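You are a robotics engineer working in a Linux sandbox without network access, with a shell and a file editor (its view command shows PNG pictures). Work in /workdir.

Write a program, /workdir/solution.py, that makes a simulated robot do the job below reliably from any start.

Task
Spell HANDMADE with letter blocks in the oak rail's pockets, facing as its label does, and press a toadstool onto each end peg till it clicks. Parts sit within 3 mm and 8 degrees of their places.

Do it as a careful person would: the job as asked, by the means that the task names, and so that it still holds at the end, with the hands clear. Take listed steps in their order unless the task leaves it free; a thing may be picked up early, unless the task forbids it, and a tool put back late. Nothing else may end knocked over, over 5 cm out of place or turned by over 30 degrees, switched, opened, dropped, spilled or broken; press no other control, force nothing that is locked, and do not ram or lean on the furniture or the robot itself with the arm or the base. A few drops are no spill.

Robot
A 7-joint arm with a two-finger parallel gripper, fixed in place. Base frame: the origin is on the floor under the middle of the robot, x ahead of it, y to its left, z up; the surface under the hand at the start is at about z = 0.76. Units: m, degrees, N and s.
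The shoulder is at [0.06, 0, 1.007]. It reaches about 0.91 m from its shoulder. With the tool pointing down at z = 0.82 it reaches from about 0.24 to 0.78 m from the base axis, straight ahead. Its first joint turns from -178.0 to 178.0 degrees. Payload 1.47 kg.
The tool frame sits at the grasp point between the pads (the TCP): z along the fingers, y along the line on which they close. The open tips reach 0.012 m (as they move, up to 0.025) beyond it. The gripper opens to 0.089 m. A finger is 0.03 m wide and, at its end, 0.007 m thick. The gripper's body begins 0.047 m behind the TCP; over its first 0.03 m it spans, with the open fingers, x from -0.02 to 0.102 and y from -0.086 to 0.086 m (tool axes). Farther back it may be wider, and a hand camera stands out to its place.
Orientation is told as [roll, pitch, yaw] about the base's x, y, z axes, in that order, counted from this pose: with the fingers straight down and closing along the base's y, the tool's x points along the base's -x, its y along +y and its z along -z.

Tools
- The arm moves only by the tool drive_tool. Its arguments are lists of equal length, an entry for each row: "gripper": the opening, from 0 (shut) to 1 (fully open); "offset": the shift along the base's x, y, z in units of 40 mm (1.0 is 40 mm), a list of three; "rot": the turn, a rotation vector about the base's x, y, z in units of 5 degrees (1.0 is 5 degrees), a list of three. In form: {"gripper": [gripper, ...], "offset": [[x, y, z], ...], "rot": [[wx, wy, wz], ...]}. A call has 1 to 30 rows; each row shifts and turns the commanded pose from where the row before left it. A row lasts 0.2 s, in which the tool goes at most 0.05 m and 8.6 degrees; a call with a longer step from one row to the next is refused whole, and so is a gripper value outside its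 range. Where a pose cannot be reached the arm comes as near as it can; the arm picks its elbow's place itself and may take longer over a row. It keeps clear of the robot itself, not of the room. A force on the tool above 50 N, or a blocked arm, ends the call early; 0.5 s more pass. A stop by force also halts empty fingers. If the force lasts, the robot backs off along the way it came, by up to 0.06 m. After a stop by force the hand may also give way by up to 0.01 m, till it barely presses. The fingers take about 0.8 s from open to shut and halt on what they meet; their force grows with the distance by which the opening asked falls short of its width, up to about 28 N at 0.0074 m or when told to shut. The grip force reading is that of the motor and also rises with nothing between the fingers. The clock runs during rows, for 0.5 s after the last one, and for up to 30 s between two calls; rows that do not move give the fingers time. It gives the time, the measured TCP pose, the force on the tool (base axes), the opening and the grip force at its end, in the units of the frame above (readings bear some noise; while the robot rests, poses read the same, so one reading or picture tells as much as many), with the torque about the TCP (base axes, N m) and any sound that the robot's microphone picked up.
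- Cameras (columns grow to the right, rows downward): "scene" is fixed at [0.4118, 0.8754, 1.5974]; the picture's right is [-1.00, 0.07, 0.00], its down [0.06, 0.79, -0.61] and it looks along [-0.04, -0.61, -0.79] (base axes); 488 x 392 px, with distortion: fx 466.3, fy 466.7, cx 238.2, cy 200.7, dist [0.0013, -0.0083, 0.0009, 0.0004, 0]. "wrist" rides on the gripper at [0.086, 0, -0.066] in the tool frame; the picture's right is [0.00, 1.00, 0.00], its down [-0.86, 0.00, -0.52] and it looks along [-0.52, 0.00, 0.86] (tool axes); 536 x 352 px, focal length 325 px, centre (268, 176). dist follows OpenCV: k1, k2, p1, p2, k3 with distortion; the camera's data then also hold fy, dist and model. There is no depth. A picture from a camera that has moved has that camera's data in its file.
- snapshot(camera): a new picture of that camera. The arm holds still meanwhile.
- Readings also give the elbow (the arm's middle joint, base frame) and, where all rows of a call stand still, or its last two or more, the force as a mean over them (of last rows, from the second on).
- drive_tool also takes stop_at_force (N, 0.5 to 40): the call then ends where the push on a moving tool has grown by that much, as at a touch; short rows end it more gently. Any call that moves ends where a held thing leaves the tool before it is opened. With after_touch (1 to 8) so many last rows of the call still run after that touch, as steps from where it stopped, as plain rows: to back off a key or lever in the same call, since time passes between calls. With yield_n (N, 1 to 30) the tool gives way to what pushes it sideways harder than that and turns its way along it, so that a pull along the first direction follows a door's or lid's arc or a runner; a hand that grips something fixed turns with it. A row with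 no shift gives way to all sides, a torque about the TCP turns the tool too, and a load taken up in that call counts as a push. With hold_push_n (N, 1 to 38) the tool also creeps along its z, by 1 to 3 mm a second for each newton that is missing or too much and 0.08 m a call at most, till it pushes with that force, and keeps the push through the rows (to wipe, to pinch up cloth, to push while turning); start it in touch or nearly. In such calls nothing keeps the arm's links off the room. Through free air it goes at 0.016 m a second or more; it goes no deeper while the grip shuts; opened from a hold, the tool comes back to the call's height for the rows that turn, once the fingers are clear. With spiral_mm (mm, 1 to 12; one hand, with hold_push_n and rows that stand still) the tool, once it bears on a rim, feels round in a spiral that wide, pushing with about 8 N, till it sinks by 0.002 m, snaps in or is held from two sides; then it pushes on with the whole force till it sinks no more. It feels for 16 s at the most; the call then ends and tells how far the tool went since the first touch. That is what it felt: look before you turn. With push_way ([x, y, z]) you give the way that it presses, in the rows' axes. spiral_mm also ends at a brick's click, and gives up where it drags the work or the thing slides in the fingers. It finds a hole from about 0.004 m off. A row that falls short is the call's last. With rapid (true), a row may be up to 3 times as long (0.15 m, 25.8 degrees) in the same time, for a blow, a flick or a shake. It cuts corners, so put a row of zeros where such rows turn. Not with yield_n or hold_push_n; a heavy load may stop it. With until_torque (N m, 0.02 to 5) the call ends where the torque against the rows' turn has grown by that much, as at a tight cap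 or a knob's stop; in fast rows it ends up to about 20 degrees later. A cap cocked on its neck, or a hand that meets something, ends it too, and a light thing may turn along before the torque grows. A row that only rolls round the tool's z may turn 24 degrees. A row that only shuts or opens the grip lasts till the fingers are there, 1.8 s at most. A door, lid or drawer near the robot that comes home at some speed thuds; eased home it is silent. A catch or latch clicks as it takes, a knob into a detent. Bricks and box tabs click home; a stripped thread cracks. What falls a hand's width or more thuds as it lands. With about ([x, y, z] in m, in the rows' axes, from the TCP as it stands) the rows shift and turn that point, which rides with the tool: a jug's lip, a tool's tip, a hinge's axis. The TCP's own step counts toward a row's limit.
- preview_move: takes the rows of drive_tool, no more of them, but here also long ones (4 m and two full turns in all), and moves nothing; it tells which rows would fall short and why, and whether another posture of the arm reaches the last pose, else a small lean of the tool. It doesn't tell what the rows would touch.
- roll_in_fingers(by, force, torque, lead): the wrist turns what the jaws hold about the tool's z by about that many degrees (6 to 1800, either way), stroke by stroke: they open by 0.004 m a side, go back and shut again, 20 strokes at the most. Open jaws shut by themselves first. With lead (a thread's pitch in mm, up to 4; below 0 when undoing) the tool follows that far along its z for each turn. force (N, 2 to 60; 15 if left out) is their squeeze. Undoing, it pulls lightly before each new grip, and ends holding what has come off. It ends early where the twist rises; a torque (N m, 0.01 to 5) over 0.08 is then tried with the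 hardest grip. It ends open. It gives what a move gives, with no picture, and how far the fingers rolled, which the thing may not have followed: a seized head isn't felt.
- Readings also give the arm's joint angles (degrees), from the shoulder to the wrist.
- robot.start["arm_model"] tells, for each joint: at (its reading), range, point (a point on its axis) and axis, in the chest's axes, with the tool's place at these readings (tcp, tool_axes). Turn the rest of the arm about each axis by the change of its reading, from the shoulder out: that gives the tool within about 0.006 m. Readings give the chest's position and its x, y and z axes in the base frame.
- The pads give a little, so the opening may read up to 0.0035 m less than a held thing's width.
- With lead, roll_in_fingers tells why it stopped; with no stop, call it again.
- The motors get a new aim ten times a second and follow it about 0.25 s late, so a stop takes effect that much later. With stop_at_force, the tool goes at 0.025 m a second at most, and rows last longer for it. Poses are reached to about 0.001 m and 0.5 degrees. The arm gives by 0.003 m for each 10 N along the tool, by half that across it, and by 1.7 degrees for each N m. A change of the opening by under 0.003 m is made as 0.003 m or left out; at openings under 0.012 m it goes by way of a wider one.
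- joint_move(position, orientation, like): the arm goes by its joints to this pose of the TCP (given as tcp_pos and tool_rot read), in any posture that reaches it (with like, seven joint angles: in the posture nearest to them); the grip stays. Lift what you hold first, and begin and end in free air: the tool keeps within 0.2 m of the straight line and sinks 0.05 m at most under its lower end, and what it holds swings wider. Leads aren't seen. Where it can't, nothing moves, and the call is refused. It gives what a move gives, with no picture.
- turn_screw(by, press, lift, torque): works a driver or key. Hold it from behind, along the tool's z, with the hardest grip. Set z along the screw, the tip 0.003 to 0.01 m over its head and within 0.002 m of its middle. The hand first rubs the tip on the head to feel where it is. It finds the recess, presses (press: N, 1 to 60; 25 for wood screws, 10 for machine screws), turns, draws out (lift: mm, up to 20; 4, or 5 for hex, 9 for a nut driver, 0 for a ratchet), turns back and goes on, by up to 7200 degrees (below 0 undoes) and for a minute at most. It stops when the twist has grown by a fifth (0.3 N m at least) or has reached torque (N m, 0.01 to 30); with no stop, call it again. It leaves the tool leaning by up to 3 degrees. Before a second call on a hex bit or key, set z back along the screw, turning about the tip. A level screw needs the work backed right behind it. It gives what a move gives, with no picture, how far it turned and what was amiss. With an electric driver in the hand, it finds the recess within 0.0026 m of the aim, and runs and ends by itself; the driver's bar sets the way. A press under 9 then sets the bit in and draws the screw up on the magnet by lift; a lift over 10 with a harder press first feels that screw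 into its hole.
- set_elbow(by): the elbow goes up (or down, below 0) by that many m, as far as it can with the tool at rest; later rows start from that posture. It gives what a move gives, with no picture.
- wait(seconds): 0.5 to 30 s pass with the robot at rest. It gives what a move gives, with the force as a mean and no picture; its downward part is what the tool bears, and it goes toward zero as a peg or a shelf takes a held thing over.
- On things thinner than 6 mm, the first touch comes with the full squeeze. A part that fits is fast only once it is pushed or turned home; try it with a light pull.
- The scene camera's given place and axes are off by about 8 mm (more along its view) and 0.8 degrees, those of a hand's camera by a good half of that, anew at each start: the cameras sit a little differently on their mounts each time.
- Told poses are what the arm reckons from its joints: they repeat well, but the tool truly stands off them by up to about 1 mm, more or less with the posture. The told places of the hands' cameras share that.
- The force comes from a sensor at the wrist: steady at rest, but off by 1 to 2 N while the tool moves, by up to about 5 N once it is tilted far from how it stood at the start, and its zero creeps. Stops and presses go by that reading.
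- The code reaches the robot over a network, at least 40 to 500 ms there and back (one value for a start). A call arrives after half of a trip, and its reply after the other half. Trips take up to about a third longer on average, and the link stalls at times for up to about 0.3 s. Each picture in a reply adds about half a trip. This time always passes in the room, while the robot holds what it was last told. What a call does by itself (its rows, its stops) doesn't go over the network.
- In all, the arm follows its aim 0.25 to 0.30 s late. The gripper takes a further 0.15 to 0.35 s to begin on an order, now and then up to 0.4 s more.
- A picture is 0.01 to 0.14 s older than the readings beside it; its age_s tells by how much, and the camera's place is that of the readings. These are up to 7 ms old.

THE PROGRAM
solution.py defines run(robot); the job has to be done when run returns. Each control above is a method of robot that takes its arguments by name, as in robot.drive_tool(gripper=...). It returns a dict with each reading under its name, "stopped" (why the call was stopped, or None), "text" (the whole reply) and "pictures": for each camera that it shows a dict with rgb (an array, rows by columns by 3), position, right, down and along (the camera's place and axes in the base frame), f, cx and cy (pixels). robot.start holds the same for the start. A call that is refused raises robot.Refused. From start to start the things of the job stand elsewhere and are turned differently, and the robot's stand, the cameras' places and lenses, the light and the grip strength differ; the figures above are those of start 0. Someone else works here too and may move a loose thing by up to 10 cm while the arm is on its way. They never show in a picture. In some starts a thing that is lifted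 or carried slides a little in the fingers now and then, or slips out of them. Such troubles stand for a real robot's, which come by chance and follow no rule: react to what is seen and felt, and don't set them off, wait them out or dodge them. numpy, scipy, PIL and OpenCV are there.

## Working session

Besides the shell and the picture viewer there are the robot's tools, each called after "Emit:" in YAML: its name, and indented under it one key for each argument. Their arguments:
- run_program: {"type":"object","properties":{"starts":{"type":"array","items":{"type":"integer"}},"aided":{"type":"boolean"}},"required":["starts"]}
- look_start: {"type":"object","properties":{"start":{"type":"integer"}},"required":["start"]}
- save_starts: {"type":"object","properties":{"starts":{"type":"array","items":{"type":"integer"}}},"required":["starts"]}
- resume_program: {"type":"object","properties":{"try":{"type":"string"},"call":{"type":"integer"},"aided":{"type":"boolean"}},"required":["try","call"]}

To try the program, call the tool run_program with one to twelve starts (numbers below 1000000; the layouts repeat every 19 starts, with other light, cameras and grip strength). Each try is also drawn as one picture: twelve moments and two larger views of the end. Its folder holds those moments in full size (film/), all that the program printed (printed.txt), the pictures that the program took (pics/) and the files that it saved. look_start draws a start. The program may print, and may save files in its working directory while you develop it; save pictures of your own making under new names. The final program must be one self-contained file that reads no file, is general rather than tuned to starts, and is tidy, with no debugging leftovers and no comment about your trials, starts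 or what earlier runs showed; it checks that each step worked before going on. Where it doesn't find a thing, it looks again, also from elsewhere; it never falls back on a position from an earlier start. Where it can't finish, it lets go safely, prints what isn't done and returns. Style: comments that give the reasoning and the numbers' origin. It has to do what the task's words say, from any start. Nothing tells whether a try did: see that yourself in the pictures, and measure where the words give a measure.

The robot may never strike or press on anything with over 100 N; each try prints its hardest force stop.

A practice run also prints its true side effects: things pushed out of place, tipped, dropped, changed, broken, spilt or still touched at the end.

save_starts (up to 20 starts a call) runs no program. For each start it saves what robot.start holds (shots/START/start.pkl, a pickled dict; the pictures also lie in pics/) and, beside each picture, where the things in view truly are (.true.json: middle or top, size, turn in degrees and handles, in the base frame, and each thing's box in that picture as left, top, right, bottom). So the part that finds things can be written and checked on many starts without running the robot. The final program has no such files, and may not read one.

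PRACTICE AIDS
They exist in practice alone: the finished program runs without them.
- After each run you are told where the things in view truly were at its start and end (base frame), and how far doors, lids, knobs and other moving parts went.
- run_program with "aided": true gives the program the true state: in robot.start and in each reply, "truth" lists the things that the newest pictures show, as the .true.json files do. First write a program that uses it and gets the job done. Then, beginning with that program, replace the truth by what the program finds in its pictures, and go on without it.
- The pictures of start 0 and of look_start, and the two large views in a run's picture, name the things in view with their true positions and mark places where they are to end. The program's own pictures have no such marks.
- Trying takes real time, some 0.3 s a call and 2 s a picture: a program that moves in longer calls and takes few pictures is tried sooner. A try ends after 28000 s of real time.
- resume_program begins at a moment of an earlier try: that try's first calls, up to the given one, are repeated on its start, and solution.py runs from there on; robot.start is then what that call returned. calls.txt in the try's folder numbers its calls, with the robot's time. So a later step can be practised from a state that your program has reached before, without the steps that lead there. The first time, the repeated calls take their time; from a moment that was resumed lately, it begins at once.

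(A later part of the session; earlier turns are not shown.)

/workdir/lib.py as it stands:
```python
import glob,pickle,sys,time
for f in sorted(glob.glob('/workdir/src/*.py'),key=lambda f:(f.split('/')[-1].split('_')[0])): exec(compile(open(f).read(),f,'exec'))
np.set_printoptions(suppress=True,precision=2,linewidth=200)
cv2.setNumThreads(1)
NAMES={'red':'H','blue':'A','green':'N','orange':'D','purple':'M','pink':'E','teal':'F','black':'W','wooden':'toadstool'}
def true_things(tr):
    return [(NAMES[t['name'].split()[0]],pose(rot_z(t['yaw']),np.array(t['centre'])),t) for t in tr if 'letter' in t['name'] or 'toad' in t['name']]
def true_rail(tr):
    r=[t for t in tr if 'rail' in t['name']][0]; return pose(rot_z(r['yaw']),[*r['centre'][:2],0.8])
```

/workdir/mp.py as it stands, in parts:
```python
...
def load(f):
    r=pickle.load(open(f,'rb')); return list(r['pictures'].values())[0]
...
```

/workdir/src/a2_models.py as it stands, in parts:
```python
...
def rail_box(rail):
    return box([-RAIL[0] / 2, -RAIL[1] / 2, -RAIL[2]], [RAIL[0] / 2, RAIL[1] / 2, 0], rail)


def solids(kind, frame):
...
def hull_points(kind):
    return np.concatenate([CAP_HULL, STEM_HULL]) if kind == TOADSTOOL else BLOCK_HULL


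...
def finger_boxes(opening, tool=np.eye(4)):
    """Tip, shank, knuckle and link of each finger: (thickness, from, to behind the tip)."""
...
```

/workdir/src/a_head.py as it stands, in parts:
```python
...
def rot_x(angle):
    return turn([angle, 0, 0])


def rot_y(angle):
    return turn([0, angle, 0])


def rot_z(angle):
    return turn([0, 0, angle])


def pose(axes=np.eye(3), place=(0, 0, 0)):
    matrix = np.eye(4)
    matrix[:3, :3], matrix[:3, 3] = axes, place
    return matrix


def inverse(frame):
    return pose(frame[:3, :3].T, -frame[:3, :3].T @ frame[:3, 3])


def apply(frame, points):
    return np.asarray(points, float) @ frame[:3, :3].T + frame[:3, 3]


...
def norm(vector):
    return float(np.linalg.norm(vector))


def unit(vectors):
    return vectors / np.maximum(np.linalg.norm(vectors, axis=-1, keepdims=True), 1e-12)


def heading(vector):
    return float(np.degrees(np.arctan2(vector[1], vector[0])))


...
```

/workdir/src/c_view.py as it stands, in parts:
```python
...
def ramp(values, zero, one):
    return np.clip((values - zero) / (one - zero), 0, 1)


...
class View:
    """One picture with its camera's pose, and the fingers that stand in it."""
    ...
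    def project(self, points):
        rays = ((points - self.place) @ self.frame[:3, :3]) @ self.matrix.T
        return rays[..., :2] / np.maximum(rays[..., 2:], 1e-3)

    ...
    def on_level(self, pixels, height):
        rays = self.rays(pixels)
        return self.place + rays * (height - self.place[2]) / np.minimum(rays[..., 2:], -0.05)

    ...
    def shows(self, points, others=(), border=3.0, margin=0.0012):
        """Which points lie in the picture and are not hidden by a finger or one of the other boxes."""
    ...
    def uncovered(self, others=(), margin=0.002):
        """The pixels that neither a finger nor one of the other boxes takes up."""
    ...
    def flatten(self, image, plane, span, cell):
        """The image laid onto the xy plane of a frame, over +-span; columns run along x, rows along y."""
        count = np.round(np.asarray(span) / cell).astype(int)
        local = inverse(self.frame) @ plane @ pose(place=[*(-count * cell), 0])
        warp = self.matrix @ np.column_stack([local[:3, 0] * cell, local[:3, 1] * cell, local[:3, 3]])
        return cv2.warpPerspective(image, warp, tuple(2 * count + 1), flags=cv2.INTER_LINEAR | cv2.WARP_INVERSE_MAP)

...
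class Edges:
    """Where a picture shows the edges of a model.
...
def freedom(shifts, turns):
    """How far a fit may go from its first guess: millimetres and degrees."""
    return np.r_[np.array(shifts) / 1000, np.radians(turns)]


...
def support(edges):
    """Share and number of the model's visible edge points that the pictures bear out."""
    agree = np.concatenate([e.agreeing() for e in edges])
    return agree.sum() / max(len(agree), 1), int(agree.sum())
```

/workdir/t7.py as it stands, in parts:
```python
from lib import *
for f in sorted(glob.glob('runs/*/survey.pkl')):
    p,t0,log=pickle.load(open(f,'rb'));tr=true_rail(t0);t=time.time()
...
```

```bash
cd /workdir && cat > src/a3_paints.py <<'E'
# Paints as (hue from, to, softness), (saturation for 0, for 1), (value for 0, for 1). The spans reach
# from the lit top faces to the side faces, which the cloth tints yellow. Paint only proposes a block:
# its letter has to be read too. F and W aren't in the word, but they stand in the hand's way.
PAINTS = {
    "H": ((-2, 17, 6), (0.45, 0.58), (0.06, 0.12)),
    "A": ((195, 230, 15), (0.15, 0.28), (0.05, 0.10)),
    "N": ((72, 130, 12), (0.2, 0.3), (0.05, 0.10)),
    "D": ((21, 28, 3), (0.56, 0.66), (0.10, 0.18)),
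    "M": ((262, 325, 20), (0.18, 0.28), (0.05, 0.10)),
    "E": ((-35, 7, 8), (0.10, 0.2), (0.15, 0.25)),
    "F": ((150, 186, 10), (0.2, 0.32), (0.05, 0.10)),
    "W": ((0, 360, 1), (0.8, 0.7), (0.36, 0.26)),
    TOADSTOOL: ((-4, 14, 6), (0.35, 0.48), (0.08, 0.15)),
    "stem": ((20, 60, 15), (0.56, 0.46), (0.15, 0.25)),
    "wood": ((20, 36, 5), (0.12, 0.25), (0.05, 0.12)),
    "cloth": ((42, 62, 3), (0.40, 0.50), (0.1, 0.2)),
}

# Middle lines of the letters' strokes in mm, as printed 15 mm tall on a block's top.
STROKES = {
    "H": [[(-4.7, -8), (-4.7, 8)], [(4.7, -8), (4.7, 8)], [(-4.7, 0.3), (4.7, 0.3)]],
    "A": [[(-5.9, -8), (-0.3, 7.5), (0.3, 7.5), (5.9, -8)], [(-3.5, -2.7), (3.5, -2.7)]],
    "N": [[(-4.8, -8), (-4.8, 7.5), (-4.2, 7.5), (4.2, -7.5), (4.8, -7.5), (4.8, 8)]],
    "D": [[(-4.6, -6.3), (-4.6, 6.3), (0.5, 6.3), (3.8, 4.8), (5.4, 1.5), (5.4, -1.5), (3.8, -4.8), (0.5, -6.3),
           (-4.6, -6.3)]],
    "M": [[(-6.2, -8), (-6.2, 7.5), (-4.8, 7.5), (0, -7), (4.8, 7.5), (6.2, 7.5), (6.2, -8)]],
    "E": [[(4.6, 6.3), (-4.2, 6.3), (-4.2, -6.3), (4.8, -6.3)], [(-4.2, 0.2), (4.0, 0.2)]],
    "F": [[(4.2, 6.3), (-3.9, 6.3), (-3.9, -8)], [(-3.9, -0.3), (3.8, -0.3)]],
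    "W": [[(-8.6, 8), (-4.4, -7.5), (0, 7.2), (4.4, -7.5), (8.6, 8)]],
}
GLYPH_CELL, GLYPH_HALF = 0.00075, 12      # a letter's drawing has 25 x 25 cells


def draw_glyph(strokes):
    fine = 8000 * GLYPH_CELL / 0.75 / 0.75   # drawn eight times finer, then shrunk
    side = (2 * GLYPH_HALF + 1) * 8
    canvas = np.zeros((side, side), np.uint8)
    lines = [np.round(np.array(line) * fine + side / 2).astype(np.int32) for line in strokes]
    cv2.polylines(canvas, lines, False, 255, int(2.8 * fine))
    canvas[abs(np.arange(side) - side / 2) > 7.5 * fine] = 0
    small = cv2.resize(canvas.astype(np.float32) / 255, None, fx=1 / 8, fy=1 / 8, interpolation=cv2.INTER_AREA)
    return cv2.GaussianBlur(small, (0, 0), 1.0)


GLYPHS = {letter: draw_glyph(strokes) for letter, strokes in STROKES.items()}
# The lettered faces as (plane, size of the letter against the one on top).
FACES = ((pose(place=[0, 0, BLOCK[2] / 2]), 1.0), (pose(rot_x(90), [0, -BLOCK[1] / 2, 0.0045]), 1.57))
# A block's outline is the same after each of these turns; only its letters tell them apart.
FLIPS = [pose(axes) for axes in (np.eye(3), rot_z(180), rot_x(180), rot_y(180))]


E
sed -i 's|    fine = 8000 \* GLYPH_CELL / 0.75 / 0.75   # drawn eight times finer, then shrunk|    fine = 8 * 0.001 / GLYPH_CELL          # pixels per mm: drawn eight times finer, then shrunk|' src/a3_paints.py
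cat > src/e_parts.py <<'E'
# ---------------------------------------------------------------- seeing blocks and toadstools

ON_TABLE = freedom((6, 6, 0.3), (0.05, 0.05, 10))


def outline(view, hull):
    """Points 2.5 px apart along the silhouette of a convex body, with their outward normals."""
    pixels = view.project(hull)
    order = cv2.convexHull(pixels.astype(np.float32), returnPoints=False).ravel()
    order = np.r_[order, order[0]]
    along = np.r_[0, np.cumsum(np.linalg.norm(np.diff(pixels[order], axis=0), axis=1))]
    at = np.arange(0.01, along[-1], max(2.5, along[-1] / 150))
    piece = np.searchsorted(along, at) - 1
    sides = np.diff(hull[order], axis=0)[piece]
    points = hull[order[piece]] + sides * ((at - along[piece]) / np.diff(along)[piece])[:, None]
    normals = unit(np.cross(sides, points - view.place))
    return points, normals * np.sign(((points - hull.mean(axis=0)) * normals).sum(axis=1))[:, None]


def creases(view, frame):
    """Points along those edges of a block where two faces meet that both look at the camera."""
    eye = apply(inverse(frame), view.place)
    facing = abs(eye) - BLOCK / 2 > 0.2 * norm(eye)
    points, normals = [np.zeros((0, 3))], [np.zeros((0, 3))]
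    for axis in range(3):
        if facing[axis - 1] and facing[axis - 2]:
            line = np.tile(np.sign(eye) * (BLOCK / 2 - 0.00045), (8, 1))
            line[:, axis] = np.linspace(-0.35, 0.35, 8) * BLOCK[axis]
            points.append(apply(frame, line))
            normals.append(unit(np.cross(frame[:3, axis], points[-1] - view.place)))
    return np.concatenate(points), np.concatenate(normals)


def silhouette(view, hull):
    return cv2.convexHull(np.clip(view.project(hull), -2000, 2000).astype(np.float32))


def part_edges(view, kind, frame, reach, others=()):
    def seen(points, normals, paint):
        shown = view.shows(points, others, border=reach + 1)
        return Edges(view, points[shown], normals[shown], reach, inside=paint and view.paint(paint))

    if kind != TOADSTOOL:
        edges = [seen(*outline(view, apply(frame, BLOCK_HULL)), kind)]
        return edges + [seen(*creases(view, frame), None)] * (reach <= 4)
    cap = apply(frame, CAP_HULL)
    points, normals = outline(view, apply(frame, STEM_HULL))
    shape = silhouette(view, cap)
    clear = np.array([cv2.pointPolygonTest(shape, tuple(map(float, p)), True) < -3 for p in view.project(points)])
    return [seen(*outline(view, cap), kind), seen(points[clear], normals[clear], "stem")]


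def fit_part(views, kind, frame, sigma, reaches=(4, 3, 2), others=(), axes=np.eye(3)):
    """The part's pose by its edges, and the share and number of edge points that agree."""
    def measure(guess, reach):
        return [e for view in views for e in part_edges(view, kind, guess, reach, others)]

    frame, edges = fit(frame, measure, sigma, reaches, axes)
    return (frame, *support(edges))


def glyph_match(view, kind, plane, scale, slack):
    """How well the letter is found on a plane within some cells of its middle, and where."""
    cell = GLYPH_CELL * scale
    patch = view.flatten(view.ink, plane, [(GLYPH_HALF + slack) * cell] * 2, cell)
    glyph = GLYPHS[kind]
    _, match, _, at = cv2.minMaxLoc(cv2.matchTemplate(patch, glyph, cv2.TM_CCOEFF_NORMED))
    # Grain on a blank face may look like anything, but it is faint: ink is at least 0.12 lighter.
    contrast = match * patch[at[1]:at[1] + len(glyph), at[0]:at[0] + len(glyph)].std() / glyph.std()
    return match * ramp(contrast, 0.03, 0.12), (np.array(at) - slack) * cell


def read_letters(view, kind, frame, others=()):
    """For each flip and lettered face: the weighted match of the letter there, and the weight."""
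    readings = np.zeros((len(FLIPS), len(FACES), 2))
    for (i, flip), (j, (face, scale)) in itertools.product(enumerate(FLIPS), enumerate(FACES)):
        plane = frame @ flip @ face
        sight = view.place - plane[:3, 3]
        # A letter that is squeezed to under 6 px can't be read; from 12 px on it is plain.
        weight = ramp(0.015 * scale * view.focal * (sight @ plane[:3, 2]) / (sight @ sight), 6, 12)
        spots = np.array(list(itertools.product((-1, 0, 1), (-1, 0, 1), (0,)))) * 0.008 * scale
        if weight > 0 and view.shows(apply(plane, spots), others).all():
            readings[i, j] = weight * glyph_match(view, kind, plane, scale, 2)[0], weight
    return readings


def letter_evidence(readings):
    """For each flip: above 0 where letters are seen as they should be, below 0 where a face is blank."""
    match, weight = readings[..., 0], readings[..., 1]
    return ((match - 0.45 * weight) / np.maximum(weight, 1)).sum(axis=1)


def painted_hull(kind):
    return CAP_HULL if kind == TOADSTOOL else BLOCK_HULL


class Cover:
    """Compares a part's silhouette with the places where a picture shows its paint."""

    def __init__(self, view, kind, others=()):
        self.view, self.hull = view, painted_hull(kind)
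        self.open = view.uncovered(others, margin=0.0005)
        paint = view.paint(kind)
        # Letters and dots belong to the painted body too.
        pale = ramp(view.hsv[..., 1], 0.5, 0.4) * ramp(view.ink - cv2.erode(view.ink, np.ones((15, 15))), 0.1, 0.25)
        enclosed = cv2.morphologyEx(paint, cv2.MORPH_CLOSE, np.ones((15, 15)))
        self.paint = np.maximum(paint, np.minimum(enclosed, pale)).astype(np.float32) * self.open

    def __call__(self, frame):
        """Pixels of the silhouette: those with the paint, those in open view, and all."""
        shape = silhouette(self.view, apply(frame, self.hull))
        low = np.clip(shape.min(axis=0)[0], 0, self.view.size).astype(int)
        high = np.clip(shape.max(axis=0)[0] + 2, 0, self.view.size).astype(int)
        area = max(cv2.contourArea(shape), 1.0)
        if (high <= low).any() or (frame[:3, 3] - self.view.place) @ self.view.frame[:3, 2] < 0.05:
            return 0.0, 0.0, area
        inside = np.zeros((high - low)[::-1], np.float32)
        cv2.fillConvexPoly(inside, np.round((shape - low) * 16).astype(np.int32), 1, shift=4)
        window = np.s_[low[1]:high[1], low[0]:high[0]]
        return float((inside * self.paint[window]).sum()), float((inside * self.open[window]).sum()), area


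def dotted(view, frame):
    """Whether a red cap bears white dots, which tells it from spools, pens and the red block."""
    shape = silhouette(view, apply(frame, CAP_HULL * 0.92))
    inside = np.zeros(view.size[::-1], np.uint8)
    cv2.fillConvexPoly(inside, np.round(shape).astype(np.int32), 1)
    if not inside.any():
        return False
    white = (view.ink > np.median(view.ink[inside > 0]) + 0.3) & (inside > 0)
    sizes = cv2.connectedComponentsWithStats(white.astype(np.uint8))[2][1:, cv2.CC_STAT_AREA] / inside.sum()
    return ((sizes > 0.003) & (sizes < 0.08)).sum() >= 2 and white.sum() < 0.3 * inside.sum()


def peaks(image, least, spacing):
    tops = (image == cv2.dilate(image, np.ones((spacing, spacing)))) & (image > least)
    rows, columns = np.nonzero(tops)
    return np.column_stack([columns, rows])[np.argsort(-image[rows, columns])]


def standing_guesses(view, kind, table, others):
    """Places where a part of this kind may stand upright on the table."""
    height = TOADSTOOL_HEIGHT if kind == TOADSTOOL else BLOCK[2]
    level = table + (0.7 * height if kind == TOADSTOOL else height)
    plane, span, cell = pose(place=view.on_level(view.size / 2, level)), np.array([0.4, 0.4]), 0.002
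    free = view.uncovered(others)
    paint = view.flatten(view.paint(kind) * free, plane, span, cell)
    if kind == TOADSTOOL:
        score = cv2.GaussianBlur(paint, (0, 0), 5) - 0.6 * cv2.GaussianBlur(paint, (0, 0), 12)
        spots = peaks(score, 0.25, 9)
    else:
        ink = view.flatten(view.ink, plane, span, cell)
        blot = cv2.GaussianBlur(ink, (0, 0), 2.2) - cv2.GaussianBlur(ink, (0, 0), 4.5)
        unexplained = view.flatten(free, plane, span, cell) > 0.5
        spots = peaks(blot * (cv2.GaussianBlur(paint, (0, 0), 7) > 0.15) * unexplained, 0.015, 7)
    for spot in spots[:12]:
        place = apply(plane, [*(spot * cell - span), 0])
        if kind == TOADSTOOL:
            yield pose(place=[*place[:2], table + height / 2])
            continue
        tries = [(*glyph_match(view, kind, pose(rot_z(yaw), place), 1.0, 7), yaw) for yaw in range(0, 360, 10)]
        match, shift, yaw = max(tries, key=lambda t: t[0])
        if match > 0.62:
            yield pose(rot_z(yaw), place) @ pose(place=[*shift, -height / 2])


def standing_parts(view, table, others):
    """The upright parts in a picture, other than those in the given boxes, as (kind, frame)."""
    found = []
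    for kind in [*STROKES, TOADSTOOL]:
        for guess in standing_guesses(view, kind, table, others):
            frame, share, count = fit_part([view], kind, guess, ON_TABLE, (5, 4, 3, 2), others)
            painted, shown, _ = Cover(view, kind, others)(frame)
            if kind == TOADSTOOL:
                marked = 0.4 if share > 0.7 and dotted(view, frame) else 0
            else:
                marked = letter_evidence(read_letters(view, kind, frame, others))[:2].max()
            if marked > 0.15 and share > 0.5 and count > 25 and painted > 0.4 * shown:
                found.append((marked + share + painted / shown, kind, frame))
    kept = []
    for _, kind, frame in sorted(found, key=lambda f: -f[0]):
        if all(norm((frame - other)[:2, 3]) > 0.02 for _, other in kept):
            kept.append((kind, frame))
    return kept


E
cat > t9.py <<'E'
from lib import *
import collections
tot=collections.Counter();errs=[];t=time.time();nv=0
for f in sorted(glob.glob('runs/*/survey.pkl'))[int(sys.argv[1])::2]:
    p,t0,log=pickle.load(open(f,'rb'));r,m=pickle.load(open(f.replace('survey','cal2'),'rb'))
    seen=collections.Counter();allt={}
    for l in log:
        for k,F,_ in true_things(l[2]): allt[(k,tuple(np.round(F[:2,3]/.01)))]=(k,F)
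    uniq=[]
    for k,F in allt.values():
        if not any(k==a and norm(F[:3,3]-b[:3,3])<.01 for a,b in uniq): uniq.append((k,F))
    ev={}
    for l in log:
        v=View(l[1],m,finger_boxes(.089,l[3]));nv+=1
        got=standing_parts(v,r[2,3]-.04,[rail_box(r)]);hit=set()
        for k,F in got:
            c=[i for i,(a,b) in enumerate(uniq) if a==k and norm(F[:3,3]-b[:3,3])<.008]
            if not c: print('FALSE',f[9:-11],l[0],k,v.project(F[:3,3]));continue
            i=c[0];seen[i]+=1;hit.add(i);T=uniq[i][1]
            if k!=TOADSTOOL:
                dy=heading((inverse(T)@F)[:3,0])
                if abs(dy)>90: F=F@FLIPS[1];dy=heading((inverse(T)@F)[:3,0])
                ev[i]=ev.get(i,0)+read_letters(v,k,F,[rail_box(r)]+[s for j,(a,b) in enumerate(uniq) if j!=i for s in solids(a,b)])
            else: dy=0
            errs.append([k==TOADSTOOL,*(F[:3,3]-T[:3,3])*1000,dy])
        for i,(k,T) in enumerate(uniq):
            P=apply(T,hull_points(k))
            if i not in hit and v.shows(P,[rail_box(r)]+[s for j,(a,b) in enumerate(uniq) if j!=i for s in solids(a,b)]).mean()>.9 and norm(T[:3,3]-v.place)<.42: print('miss',f[9:-11],l[0],k,np.round(v.project(T[:3,3])),'%.2f'%norm(T[:3,3]-v.place))
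    print(f[9:-11],' '.join('%s%d'%(k[0],seen[i])+('(%.2f/%.2f)'%(letter_evidence(ev[i])[0],letter_evidence(ev[i])[0]-letter_evidence(ev[i])[1:].max()) if i in ev else '') for i,(k,_) in enumerate(uniq)))
e=np.array(errs);print('per view %.2fs'%((time.time()-t)/nv),[np.percentile(abs(e[e[:,0]==k,1:]),[50,95,100],axis=0).T.ravel() for k in(0,1)])
E
python3 t9.py 0 > /tmp/a.txt & python3 t9.py 1; wait; cat /tmp/a.txt
```

```text
miss start34 c2 toadstool [467. 166.] 0.30
start34 H2(0.71/0.22) A6(1.03/1.17) N6(1.02/0.50) D5(1.02/0.64) M2(0.52/0.47) A5(1.03/1.03) D5(0.99/0.97) E4(0.93/0.81) t3 t4 F3(0.65/0.71) W3(0.49/0.49)
miss start11 label toadstool [164. 183.] 0.27
miss start11 c1 toadstool [99. 32.] 0.19
start11 H2(0.51/0.09) A2(0.53/0.53) N5(0.73/0.65) D4(0.63/0.68) M4(0.88/0.95) A4(1.00/1.13) D3(0.50/0.23) E4(0.84/0.62) t3 t4 F3(0.51/0.51) W2(0.50/0.50)
miss start22 c0 toadstool [51. 56.] 0.21
miss start22 c1 toadstool [ 78. 231.] 0.27
miss start22 c2 D [269.  72.] 0.23
miss start22 c2 E [249. 292.] 0.33
miss start22 c2 toadstool [326. 297.] 0.34
start22 H3(1.04/0.53) A2(0.53/0.53) N4(0.91/0.39) D2(0.49/0.49) M0 A3(0.53/0.53) D2(0.61/0.23) E4(0.90/0.78) t3 t4 F3(0.51/0.51) W2(0.50/0.50)
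start32 H4(0.51/0.42) A4(1.03/1.17) N6(1.03/0.83) D3(1.00/0.61) M2(0.69/0.64) A5(0.53/0.53) D5(0.63/0.67) E5(0.56/0.61) t3 t3 F3(0.54/0.54) W3(0.50/0.50)
FALSE start48 s2 A [424.82 124.7 ]
start48 H2(0.50/0.25) A6(1.00/1.05) N4(1.01/0.96) D5(0.80/0.87) M2(0.51/0.51) A4(0.83/0.83) D2(0.58/0.21) E3(0.50/0.50) t2 t4 F4(0.49/0.49) W2(0.49/0.49)
FALSE start7 s2 A [451.7   86.91]
miss start7 c1 toadstool [145. 211.] 0.22
start7 H5(1.01/0.73) A2(0.52/0.52) N5(0.95/0.44) D2(0.58/0.19) M4(0.51/0.51) A4(1.04/1.16) D3(0.52/0.52) E2(0.53/0.43) t2 t4 F3(0.51/0.51) W2(0.49/0.49)
per view 0.61s [array([1.45, 2.95, 3.41, 0.78, 1.59, 2.12, 0.26, 0.57, 0.94, 0.52, 1.47, 4.19]), array([1.11, 3.55, 4.04, 0.63, 1.69, 2.25, 0.4 , 0.66, 0.74, 0.  , 0.  , 0.  ])]
miss start0 c2 toadstool [497. 177.] 0.32
start0 H3(0.92/0.44) A2(0.48/0.48) N4(1.01/0.80) D3(0.63/0.53) M4(0.91/1.12) A2(0.49/0.49) D4(0.94/0.57) E5(0.80/0.59) t1 t3 F2(0.46/0.46) W2(0.46/0.46)
miss start1 label E [ 45. 258.] 0.40
miss start1 c2 toadstool [471. 158.] 0.30
start1 H2(0.80/0.33) A2(0.65/0.65) N4(0.50/0.44) D0 M3(0.76/0.67) A5(0.96/1.11) D2(0.83/0.46) E2(0.49/0.25) t3 t3 F3(0.54/0.59) W2(0.45/0.45)
miss start16 label toadstool [ 57. 236.] 0.37
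start16 H2(0.51/0.11) A2(0.63/0.63) N4(0.51/0.17) D1(0.27/0.06) M4(0.91/0.88) A2(0.45/0.45) D3(0.52/0.52) E5(0.52/0.52) t3 t4 F3(0.50/0.50) W2(0.49/0.49)
miss start27 c2 toadstool [458. 170.] 0.30
miss start27 s3 E [294. 162.] 0.38
start27 H5(1.00/0.61) A2(0.51/0.51) N4(0.60/0.35) D5(0.70/0.32) M4(0.90/0.85) A5(1.02/1.02) D5(0.99/0.94) E2(0.52/0.30) t2 t4 F3(0.51/0.51) W2(0.50/0.50)
miss start43 c0 toadstool [105. 148.] 0.22
miss start43 label H [ 36. 256.] 0.41
miss start43 c3 toadstool [424. 151.] 0.22
start43 H2(0.48/0.00) A2(0.75/0.75) N2(0.50/-0.00) D4(0.99/0.62) M2(0.49/0.49) A4(1.00/1.10) D3(1.00/0.63) E4(0.49/0.49) t1 t2 F3(0.48/0.48) W2(0.48/0.48)
miss start5 c0 toadstool [108. 147.] 0.22
miss start5 label H [ 37. 256.] 0.41
miss start5 c3 toadstool [433. 146.] 0.22
start5 H2(0.50/0.01) A3(0.77/0.82) N2(0.51/-0.01) D4(0.99/0.61) M2(0.51/0.51) A3(0.52/0.52) D3(1.03/0.67) E4(0.51/0.51) t2 t3 F2(0.49/0.49) W2(0.49/0.49)
per view 0.59s [array([0.97, 2.24, 4.32, 0.79, 1.87, 2.53, 0.13, 0.46, 0.68, 0.49, 1.68, 3.07]), array([0.76, 2.74, 3.49, 0.72, 2.11, 2.3 , 0.49, 0.64, 0.8 , 0.  , 0.  , 0.  ])]
```

```bash
cd /workdir && ls . src runs && wc -l src/*.py && cat src/a_head.py src/a2_models.py src/a3_paints.py src/b_arm.py
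```

```text
.:
exp2.py
exp_survey.py
explib.py
geo.py
lib.py
montage.py
mp.py
pics
runs
shots
solution.py
src
start0
t1.py
t2.py
t3.py
t4.py
t5.py
t6.py
t7.py
t8.py
t9.py
v

runs:
002_start3
003_start0
004_start0
004_start34
005_start0
006_start1
006_start11
006_start16
006_start22
006_start27
006_start32
006_start43
006_start48
006_start5
006_start7

src:
a2_models.py
a3_paints.py
a_head.py
b_arm.py
c_view.py
d_rail.py
e_parts.py
   68 src/a2_models.py
   51 src/a3_paints.py
   74 src/a_head.py
  122 src/b_arm.py
  193 src/c_view.py
  139 src/d_rail.py
  186 src/e_parts.py
  833 total
import base64
import itertools
import zlib

import cv2
import numpy as np
from scipy.spatial.transform import Rotation

# ---------------------------------------------------------------- geometry helpers

UP = np.array([0.0, 0.0, 1.0])
DOWN = np.diag([-1.0, 1.0, -1.0])   # tool axes at roll = pitch = yaw = 0


def turn(vector):
    """Rotation matrix of a rotation vector given in degrees."""
    return cv2.Rodrigues(np.radians(np.asarray(vector, float)))[0]


def turn_of(matrix):
    return Rotation.from_matrix(matrix).as_rotvec(degrees=True)


def rot_x(angle):
    return turn([angle, 0, 0])


def rot_y(angle):
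    return turn([0, angle, 0])


def rot_z(angle):
    return turn([0, 0, angle])


def pose(axes=np.eye(3), place=(0, 0, 0)):
    matrix = np.eye(4)
    matrix[:3, :3], matrix[:3, 3] = axes, place
    return matrix


def inverse(frame):
    return pose(frame[:3, :3].T, -frame[:3, :3].T @ frame[:3, 3])


def apply(frame, points):
    return np.asarray(points, float) @ frame[:3, :3].T + frame[:3, 3]


def shifted(frame, by):
    return pose(frame[:3, :3], frame[:3, 3] + by)


def norm(vector):
    return float(np.linalg.norm(vector))


def unit(vectors):
    return vectors / np.maximum(np.linalg.norm(vectors, axis=-1, keepdims=True), 1e-12)


def heading(vector):
    return float(np.degrees(np.arctan2(vector[1], vector[0])))


def angle_between(a, b):
    return float(np.degrees(np.arccos(np.clip(unit(a) @ unit(b), -1, 1))))


def levelling(axis, goal):
    """The shortest turn that takes one direction into another."""
    return turn(unit(np.cross(axis, goal)) * angle_between(axis, goal))


# ---------------------------------------------------------------- the things of the job
# Sizes are in metres and are the parts' own, measured from close-up pictures.

WORD = "HANDMADE"
TOADSTOOL = "toadstool"
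TABLE_Z = 0.76                               # from the task; the survey refines it

# Rail frame: middle of its top face, x in reading direction, the label on the -y side.
RAIL = np.array([0.46, 0.07, 0.04])
POCKET = np.array([0.0356, 0.0236, 0.012])
POCKET_X = (np.arange(8) - 3.5) * 0.044
PEG_X, PEG_HEIGHT = (-0.203, 0.203), 0.011

# Block frame: its middle, z up, the front letter on the -y face. Edges are eased by about 1 mm.
BLOCK = np.array([0.034, 0.022, 0.05])
CORNERS = np.array(list(itertools.product((-1, 1), repeat=3)))
BLOCK_HULL = np.concatenate([CORNERS * (BLOCK / 2 - 0.0009 * (1 - axis)) for axis in np.eye(3)])

# Toadstool frame: half way up its axis. The cap is widest at its rim, just above that point.
CAP_RADIUS, STEM_RADIUS, TOADSTOOL_HEIGHT, RIM_Z = 0.019, 0.0105, 0.047, 0.001


def lathe(profile, count=32):
    angles = np.linspace(0, 2 * np.pi, count, endpoint=False)
    return np.array([[r * np.cos(a), r * np.sin(a), z] for r, z in profile for a in angles])


CAP_HULL = lathe([(CAP_RADIUS * np.cos(a), RIM_Z + (TOADSTOOL_HEIGHT / 2 - RIM_Z) * np.sin(a))
                  for a in np.radians([0, 12, 24, 36, 48, 60, 72, 86])])
STEM_HULL = lathe([(STEM_RADIUS, -TOADSTOOL_HEIGHT / 2), (STEM_RADIUS, RIM_Z)])


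def box(low, high, frame=np.eye(4)):
    """A solid as (frame at its middle, half sizes)."""
    low, high = np.minimum(low, high), np.maximum(low, high)
    return frame @ pose(place=(low + high) / 2), (high - low) / 2


def rail_box(rail):
    return box([-RAIL[0] / 2, -RAIL[1] / 2, -RAIL[2]], [RAIL[0] / 2, RAIL[1] / 2, 0], rail)


def solids(kind, frame):
    if kind != TOADSTOOL:
        return [(frame, BLOCK / 2)]
    # Three turned boxes come near enough to the round cap.
    side, top = 0.8 * CAP_RADIUS, TOADSTOOL_HEIGHT / 2
    cap = [box([-side, -side, RIM_Z], [side, side, top - 0.003], frame @ pose(rot_z(a))) for a in (0, 30, 60)]
    return cap + [box([-0.009, -0.009, -top], [0.009, 0.009, top], frame)]


def hull_points(kind):
    return np.concatenate([CAP_HULL, STEM_HULL]) if kind == TOADSTOOL else BLOCK_HULL


def fingertip(opening):
    """How far the tips stand beyond the TCP: they swing on 55 mm links (25 mm shut, 12 mm open)."""
    return 0.0255 - 0.055 + np.sqrt(0.055 ** 2 - (opening / 2 - 0.009) ** 2)


def finger_boxes(opening, tool=np.eye(4)):
    """Tip, shank, knuckle and link of each finger: (thickness, from, to behind the tip)."""
    tip = fingertip(opening)
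    steps = ((0.007, 0, 0.018), (0.0125, 0.018, 0.040), (0.021, 0.040, 0.055), (0.04, 0.055, 0.09))
    return [box([-0.015, side * opening / 2, tip - far], [0.015, side * (opening / 2 + thick), tip - near], tool)
            for side in (-1, 1) for thick, near, far in steps]


# Paints as (hue from, to, softness), (saturation for 0, for 1), (value for 0, for 1). The spans reach
# from the lit top faces to the side faces, which the cloth tints yellow. Paint only proposes a block:
# its letter has to be read too. F and W aren't in the word, but they stand in the hand's way.
PAINTS = {
    "H": ((-2, 17, 6), (0.45, 0.58), (0.06, 0.12)),
    "A": ((195, 230, 15), (0.15, 0.28), (0.05, 0.10)),
    "N": ((72, 130, 12), (0.2, 0.3), (0.05, 0.10)),
    "D": ((21, 28, 3), (0.56, 0.66), (0.10, 0.18)),
    "M": ((262, 325, 20), (0.18, 0.28), (0.05, 0.10)),
    "E": ((-35, 7, 8), (0.10, 0.2), (0.15, 0.25)),
    "F": ((150, 186, 10), (0.2, 0.32), (0.05, 0.10)),
    "W": ((0, 360, 1), (0.8, 0.7), (0.36, 0.26)),
    TOADSTOOL: ((-4, 14, 6), (0.35, 0.48), (0.08, 0.15)),
    "stem": ((20, 60, 15), (0.56, 0.46), (0.15, 0.25)),
    "wood": ((20, 36, 5), (0.12, 0.25), (0.05, 0.12)),
    "cloth": ((42, 62, 3), (0.40, 0.50), (0.1, 0.2)),
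}

# Middle lines of the letters' strokes in mm, as printed 15 mm tall on a block's top.
STROKES = {
    "H": [[(-4.7, -8), (-4.7, 8)], [(4.7, -8), (4.7, 8)], [(-4.7, 0.3), (4.7, 0.3)]],
    "A": [[(-5.9, -8), (-0.3, 7.5), (0.3, 7.5), (5.9, -8)], [(-3.5, -2.7), (3.5, -2.7)]],
    "N": [[(-4.8, -8), (-4.8, 7.5), (-4.2, 7.5), (4.2, -7.5), (4.8, -7.5), (4.8, 8)]],
    "D": [[(-4.6, -6.3), (-4.6, 6.3), (0.5, 6.3), (3.8, 4.8), (5.4, 1.5), (5.4, -1.5), (3.8, -4.8), (0.5, -6.3),
           (-4.6, -6.3)]],
    "M": [[(-6.2, -8), (-6.2, 7.5), (-4.8, 7.5), (0, -7), (4.8, 7.5), (6.2, 7.5), (6.2, -8)]],
    "E": [[(4.6, 6.3), (-4.2, 6.3), (-4.2, -6.3), (4.8, -6.3)], [(-4.2, 0.2), (4.0, 0.2)]],
    "F": [[(4.2, 6.3), (-3.9, 6.3), (-3.9, -8)], [(-3.9, -0.3), (3.8, -0.3)]],
    "W": [[(-8.6, 8), (-4.4, -7.5), (0, 7.2), (4.4, -7.5), (8.6, 8)]],
}
GLYPH_CELL, GLYPH_HALF = 0.00075, 12      # a letter's drawing has 25 x 25 cells


def draw_glyph(strokes):
    fine = 8 * 0.001 / GLYPH_CELL          # pixels per mm: drawn eight times finer, then shrunk
    side = (2 * GLYPH_HALF + 1) * 8
    canvas = np.zeros((side, side), np.uint8)
    lines = [np.round(np.array(line) * fine + side / 2).astype(np.int32) for line in strokes]
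    cv2.polylines(canvas, lines, False, 255, int(2.8 * fine))
    canvas[abs(np.arange(side) - side / 2) > 7.5 * fine] = 0
    small = cv2.resize(canvas.astype(np.float32) / 255, None, fx=1 / 8, fy=1 / 8, interpolation=cv2.INTER_AREA)
    return cv2.GaussianBlur(small, (0, 0), 1.0)


GLYPHS = {letter: draw_glyph(strokes) for letter, strokes in STROKES.items()}
# The lettered faces as (plane, size of the letter against the one on top).
FACES = ((pose(place=[0, 0, BLOCK[2] / 2]), 1.0), (pose(rot_x(90), [0, -BLOCK[1] / 2, 0.0045]), 1.57))
# A block's outline is the same after each of these turns; only its letters tell them apart.
FLIPS = [pose(axes) for axes in (np.eye(3), rot_z(180), rot_x(180), rot_y(180))]


# ---------------------------------------------------------------- the arm

FULL_OPENING = 0.089
ROW_SHIFT, ROW_TURN = 0.045, 8.0   # a little under the limits of a row (0.05 m, 8.6 degrees)


class Arm:
    """Moves the tool and keeps track of the pose that it was last told."""

    def __init__(self, robot):
        self.robot = robot
        self.reply = robot.start
        self.aim = self.tool
        self.opening = FULL_OPENING
        self.heard = ""
        # Link lengths from the arm's own model: points 1, 3, 5 are shoulder, elbow and wrist.
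        model = robot.start["arm_model"]
        points, last_axis = np.array(model["point"]), np.array(model["axis"][6])
        self.shoulder = points[1] + robot.start["chest position"]
        self.stretch = norm(points[3] - points[1]) + norm(points[5] - points[3])
        hand = np.array(model["tcp"]) - points[5]
        self.hand_length = abs(hand @ last_axis)
        self.hand_offset = norm(np.cross(hand, last_axis))

    @property
    def tool(self):
        axes = Rotation.from_euler("xyz", self.reply["tool_rot"], degrees=True).as_matrix()
        return pose(axes @ DOWN, self.reply["tcp_pos"])

    @property
    def width(self):
        return self.reply["gripper_width"]

    @property
    def force(self):
        return np.array(self.reply["wrist_force"])

    def polar(self, frame):
        """A pose as radius, bearing, height, lean (2) and twist about the shoulder's axis.

        The last joint has its stops where the twist is 0 or -360, so paths that are
        straight in these numbers neither cross the stops nor cut in toward the base."""
        offset = frame[:3, 3] - self.shoulder
        bearing = heading(offset)
        axes = rot_z(-bearing) @ frame[:3, :3]
        lean = levelling(-UP, axes[:, 2])
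        twist = heading((lean.T @ axes @ DOWN)[:, 0]) % 360 - 360
        return np.array([norm(offset[:2]), bearing, frame[2, 3], *turn_of(lean)[:2], twist])

    def from_polar(self, numbers):
        radius, bearing, height, lean_x, lean_y, twist = numbers
        place = self.shoulder * [1, 1, 0] + rot_z(bearing) @ [radius, 0, height]
        return pose(rot_z(bearing) @ turn([lean_x, lean_y, 0]) @ rot_z(twist) @ DOWN, place)

    def slack(self, frame):
        """Distance from the shoulder to the wrist, and how much of the stretch that leaves."""
        along = frame[:3, 2]
        flange = frame[:3, 3] - self.hand_length * along - self.shoulder
        axial = flange @ along
        span = np.hypot(axial, norm(flange - axial * along) - self.hand_offset)
        return span, self.stretch - span

    def reaches(self, frame, spare=0.008):
        span, left = self.slack(frame)
        radius, _, _, _, _, twist = self.polar(frame)
        return left > spare and span > 0.19 and radius > 0.2 and -338 < twist < -22

    def rows(self, frames, start=None, step=ROW_SHIFT):
        """Rows that lead through the given poses."""
        offsets, turns = [], []
        here = self.aim if start is None else start
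        for goal in frames:
            a, b = self.polar(here), self.polar(goal)
            count = max(1, int(norm(goal[:3, 3] - here[:3, 3]) / step))
            while True:
                way = [here] + [self.from_polar(a + (b - a) * k / count) for k in range(1, count)] + [goal]
                shifts = [q[:3, 3] - p[:3, 3] for p, q in zip(way, way[1:])]
                spins = [turn_of(q[:3, :3] @ p[:3, :3].T) for p, q in zip(way, way[1:])]
                if max(map(norm, shifts)) <= step and max(map(norm, spins)) <= ROW_TURN:
                    break
                count += 1
            offsets += [(shift / 0.04).tolist() for shift in shifts]
            turns += [(spin / 5).tolist() for spin in spins]
            here = goal
        return offsets, turns

    def drive(self, offsets, turns, **options):
        grip = [float(np.clip(self.opening / FULL_OPENING, 0, 1))] * len(offsets)
        self.reply = self.robot.drive_tool(gripper=grip, offset=offsets, rot=turns, **options)
        self.heard += self.reply["text"]
        return self.reply["stopped"]

    def go(self, *frames, opening=None, step=ROW_SHIFT, rest=0, **options):
        """Move through the poses; returns None, or why the move ended early."""
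        if opening is not None:
            self.opening = opening
        offsets, turns = self.rows(frames, step=step)
        offsets += [[0, 0, 0]] * rest
        turns += [[0, 0, 0]] * rest
        for first in range(0, len(offsets), 30):
            stopped = self.drive(offsets[first:first + 30], turns[first:first + 30], **options)
            if stopped:
                self.aim = self.tool
                return stopped
        self.aim = frames[-1]
        return None

    def grip(self, opening):
        self.opening = opening
        self.drive([[0, 0, 0]], [[0, 0, 0]])


def camera_aim(target, bearing, pitch, distance):
    """Tool pose that puts the target in the middle of the wrist picture.

    The camera looks toward `bearing`, `pitch` degrees off straight down. On the tool it
    sits at (0.086, 0, -0.066) and looks 31.2 degrees off the fingers."""
    axes = rot_z(bearing) @ DOWN @ rot_y(31.2 - pitch)
    sight = axes @ [-0.518, 0, 0.855]
    return pose(axes, np.asarray(target) - distance * sight - axes @ [0.086, 0, -0.066])
```

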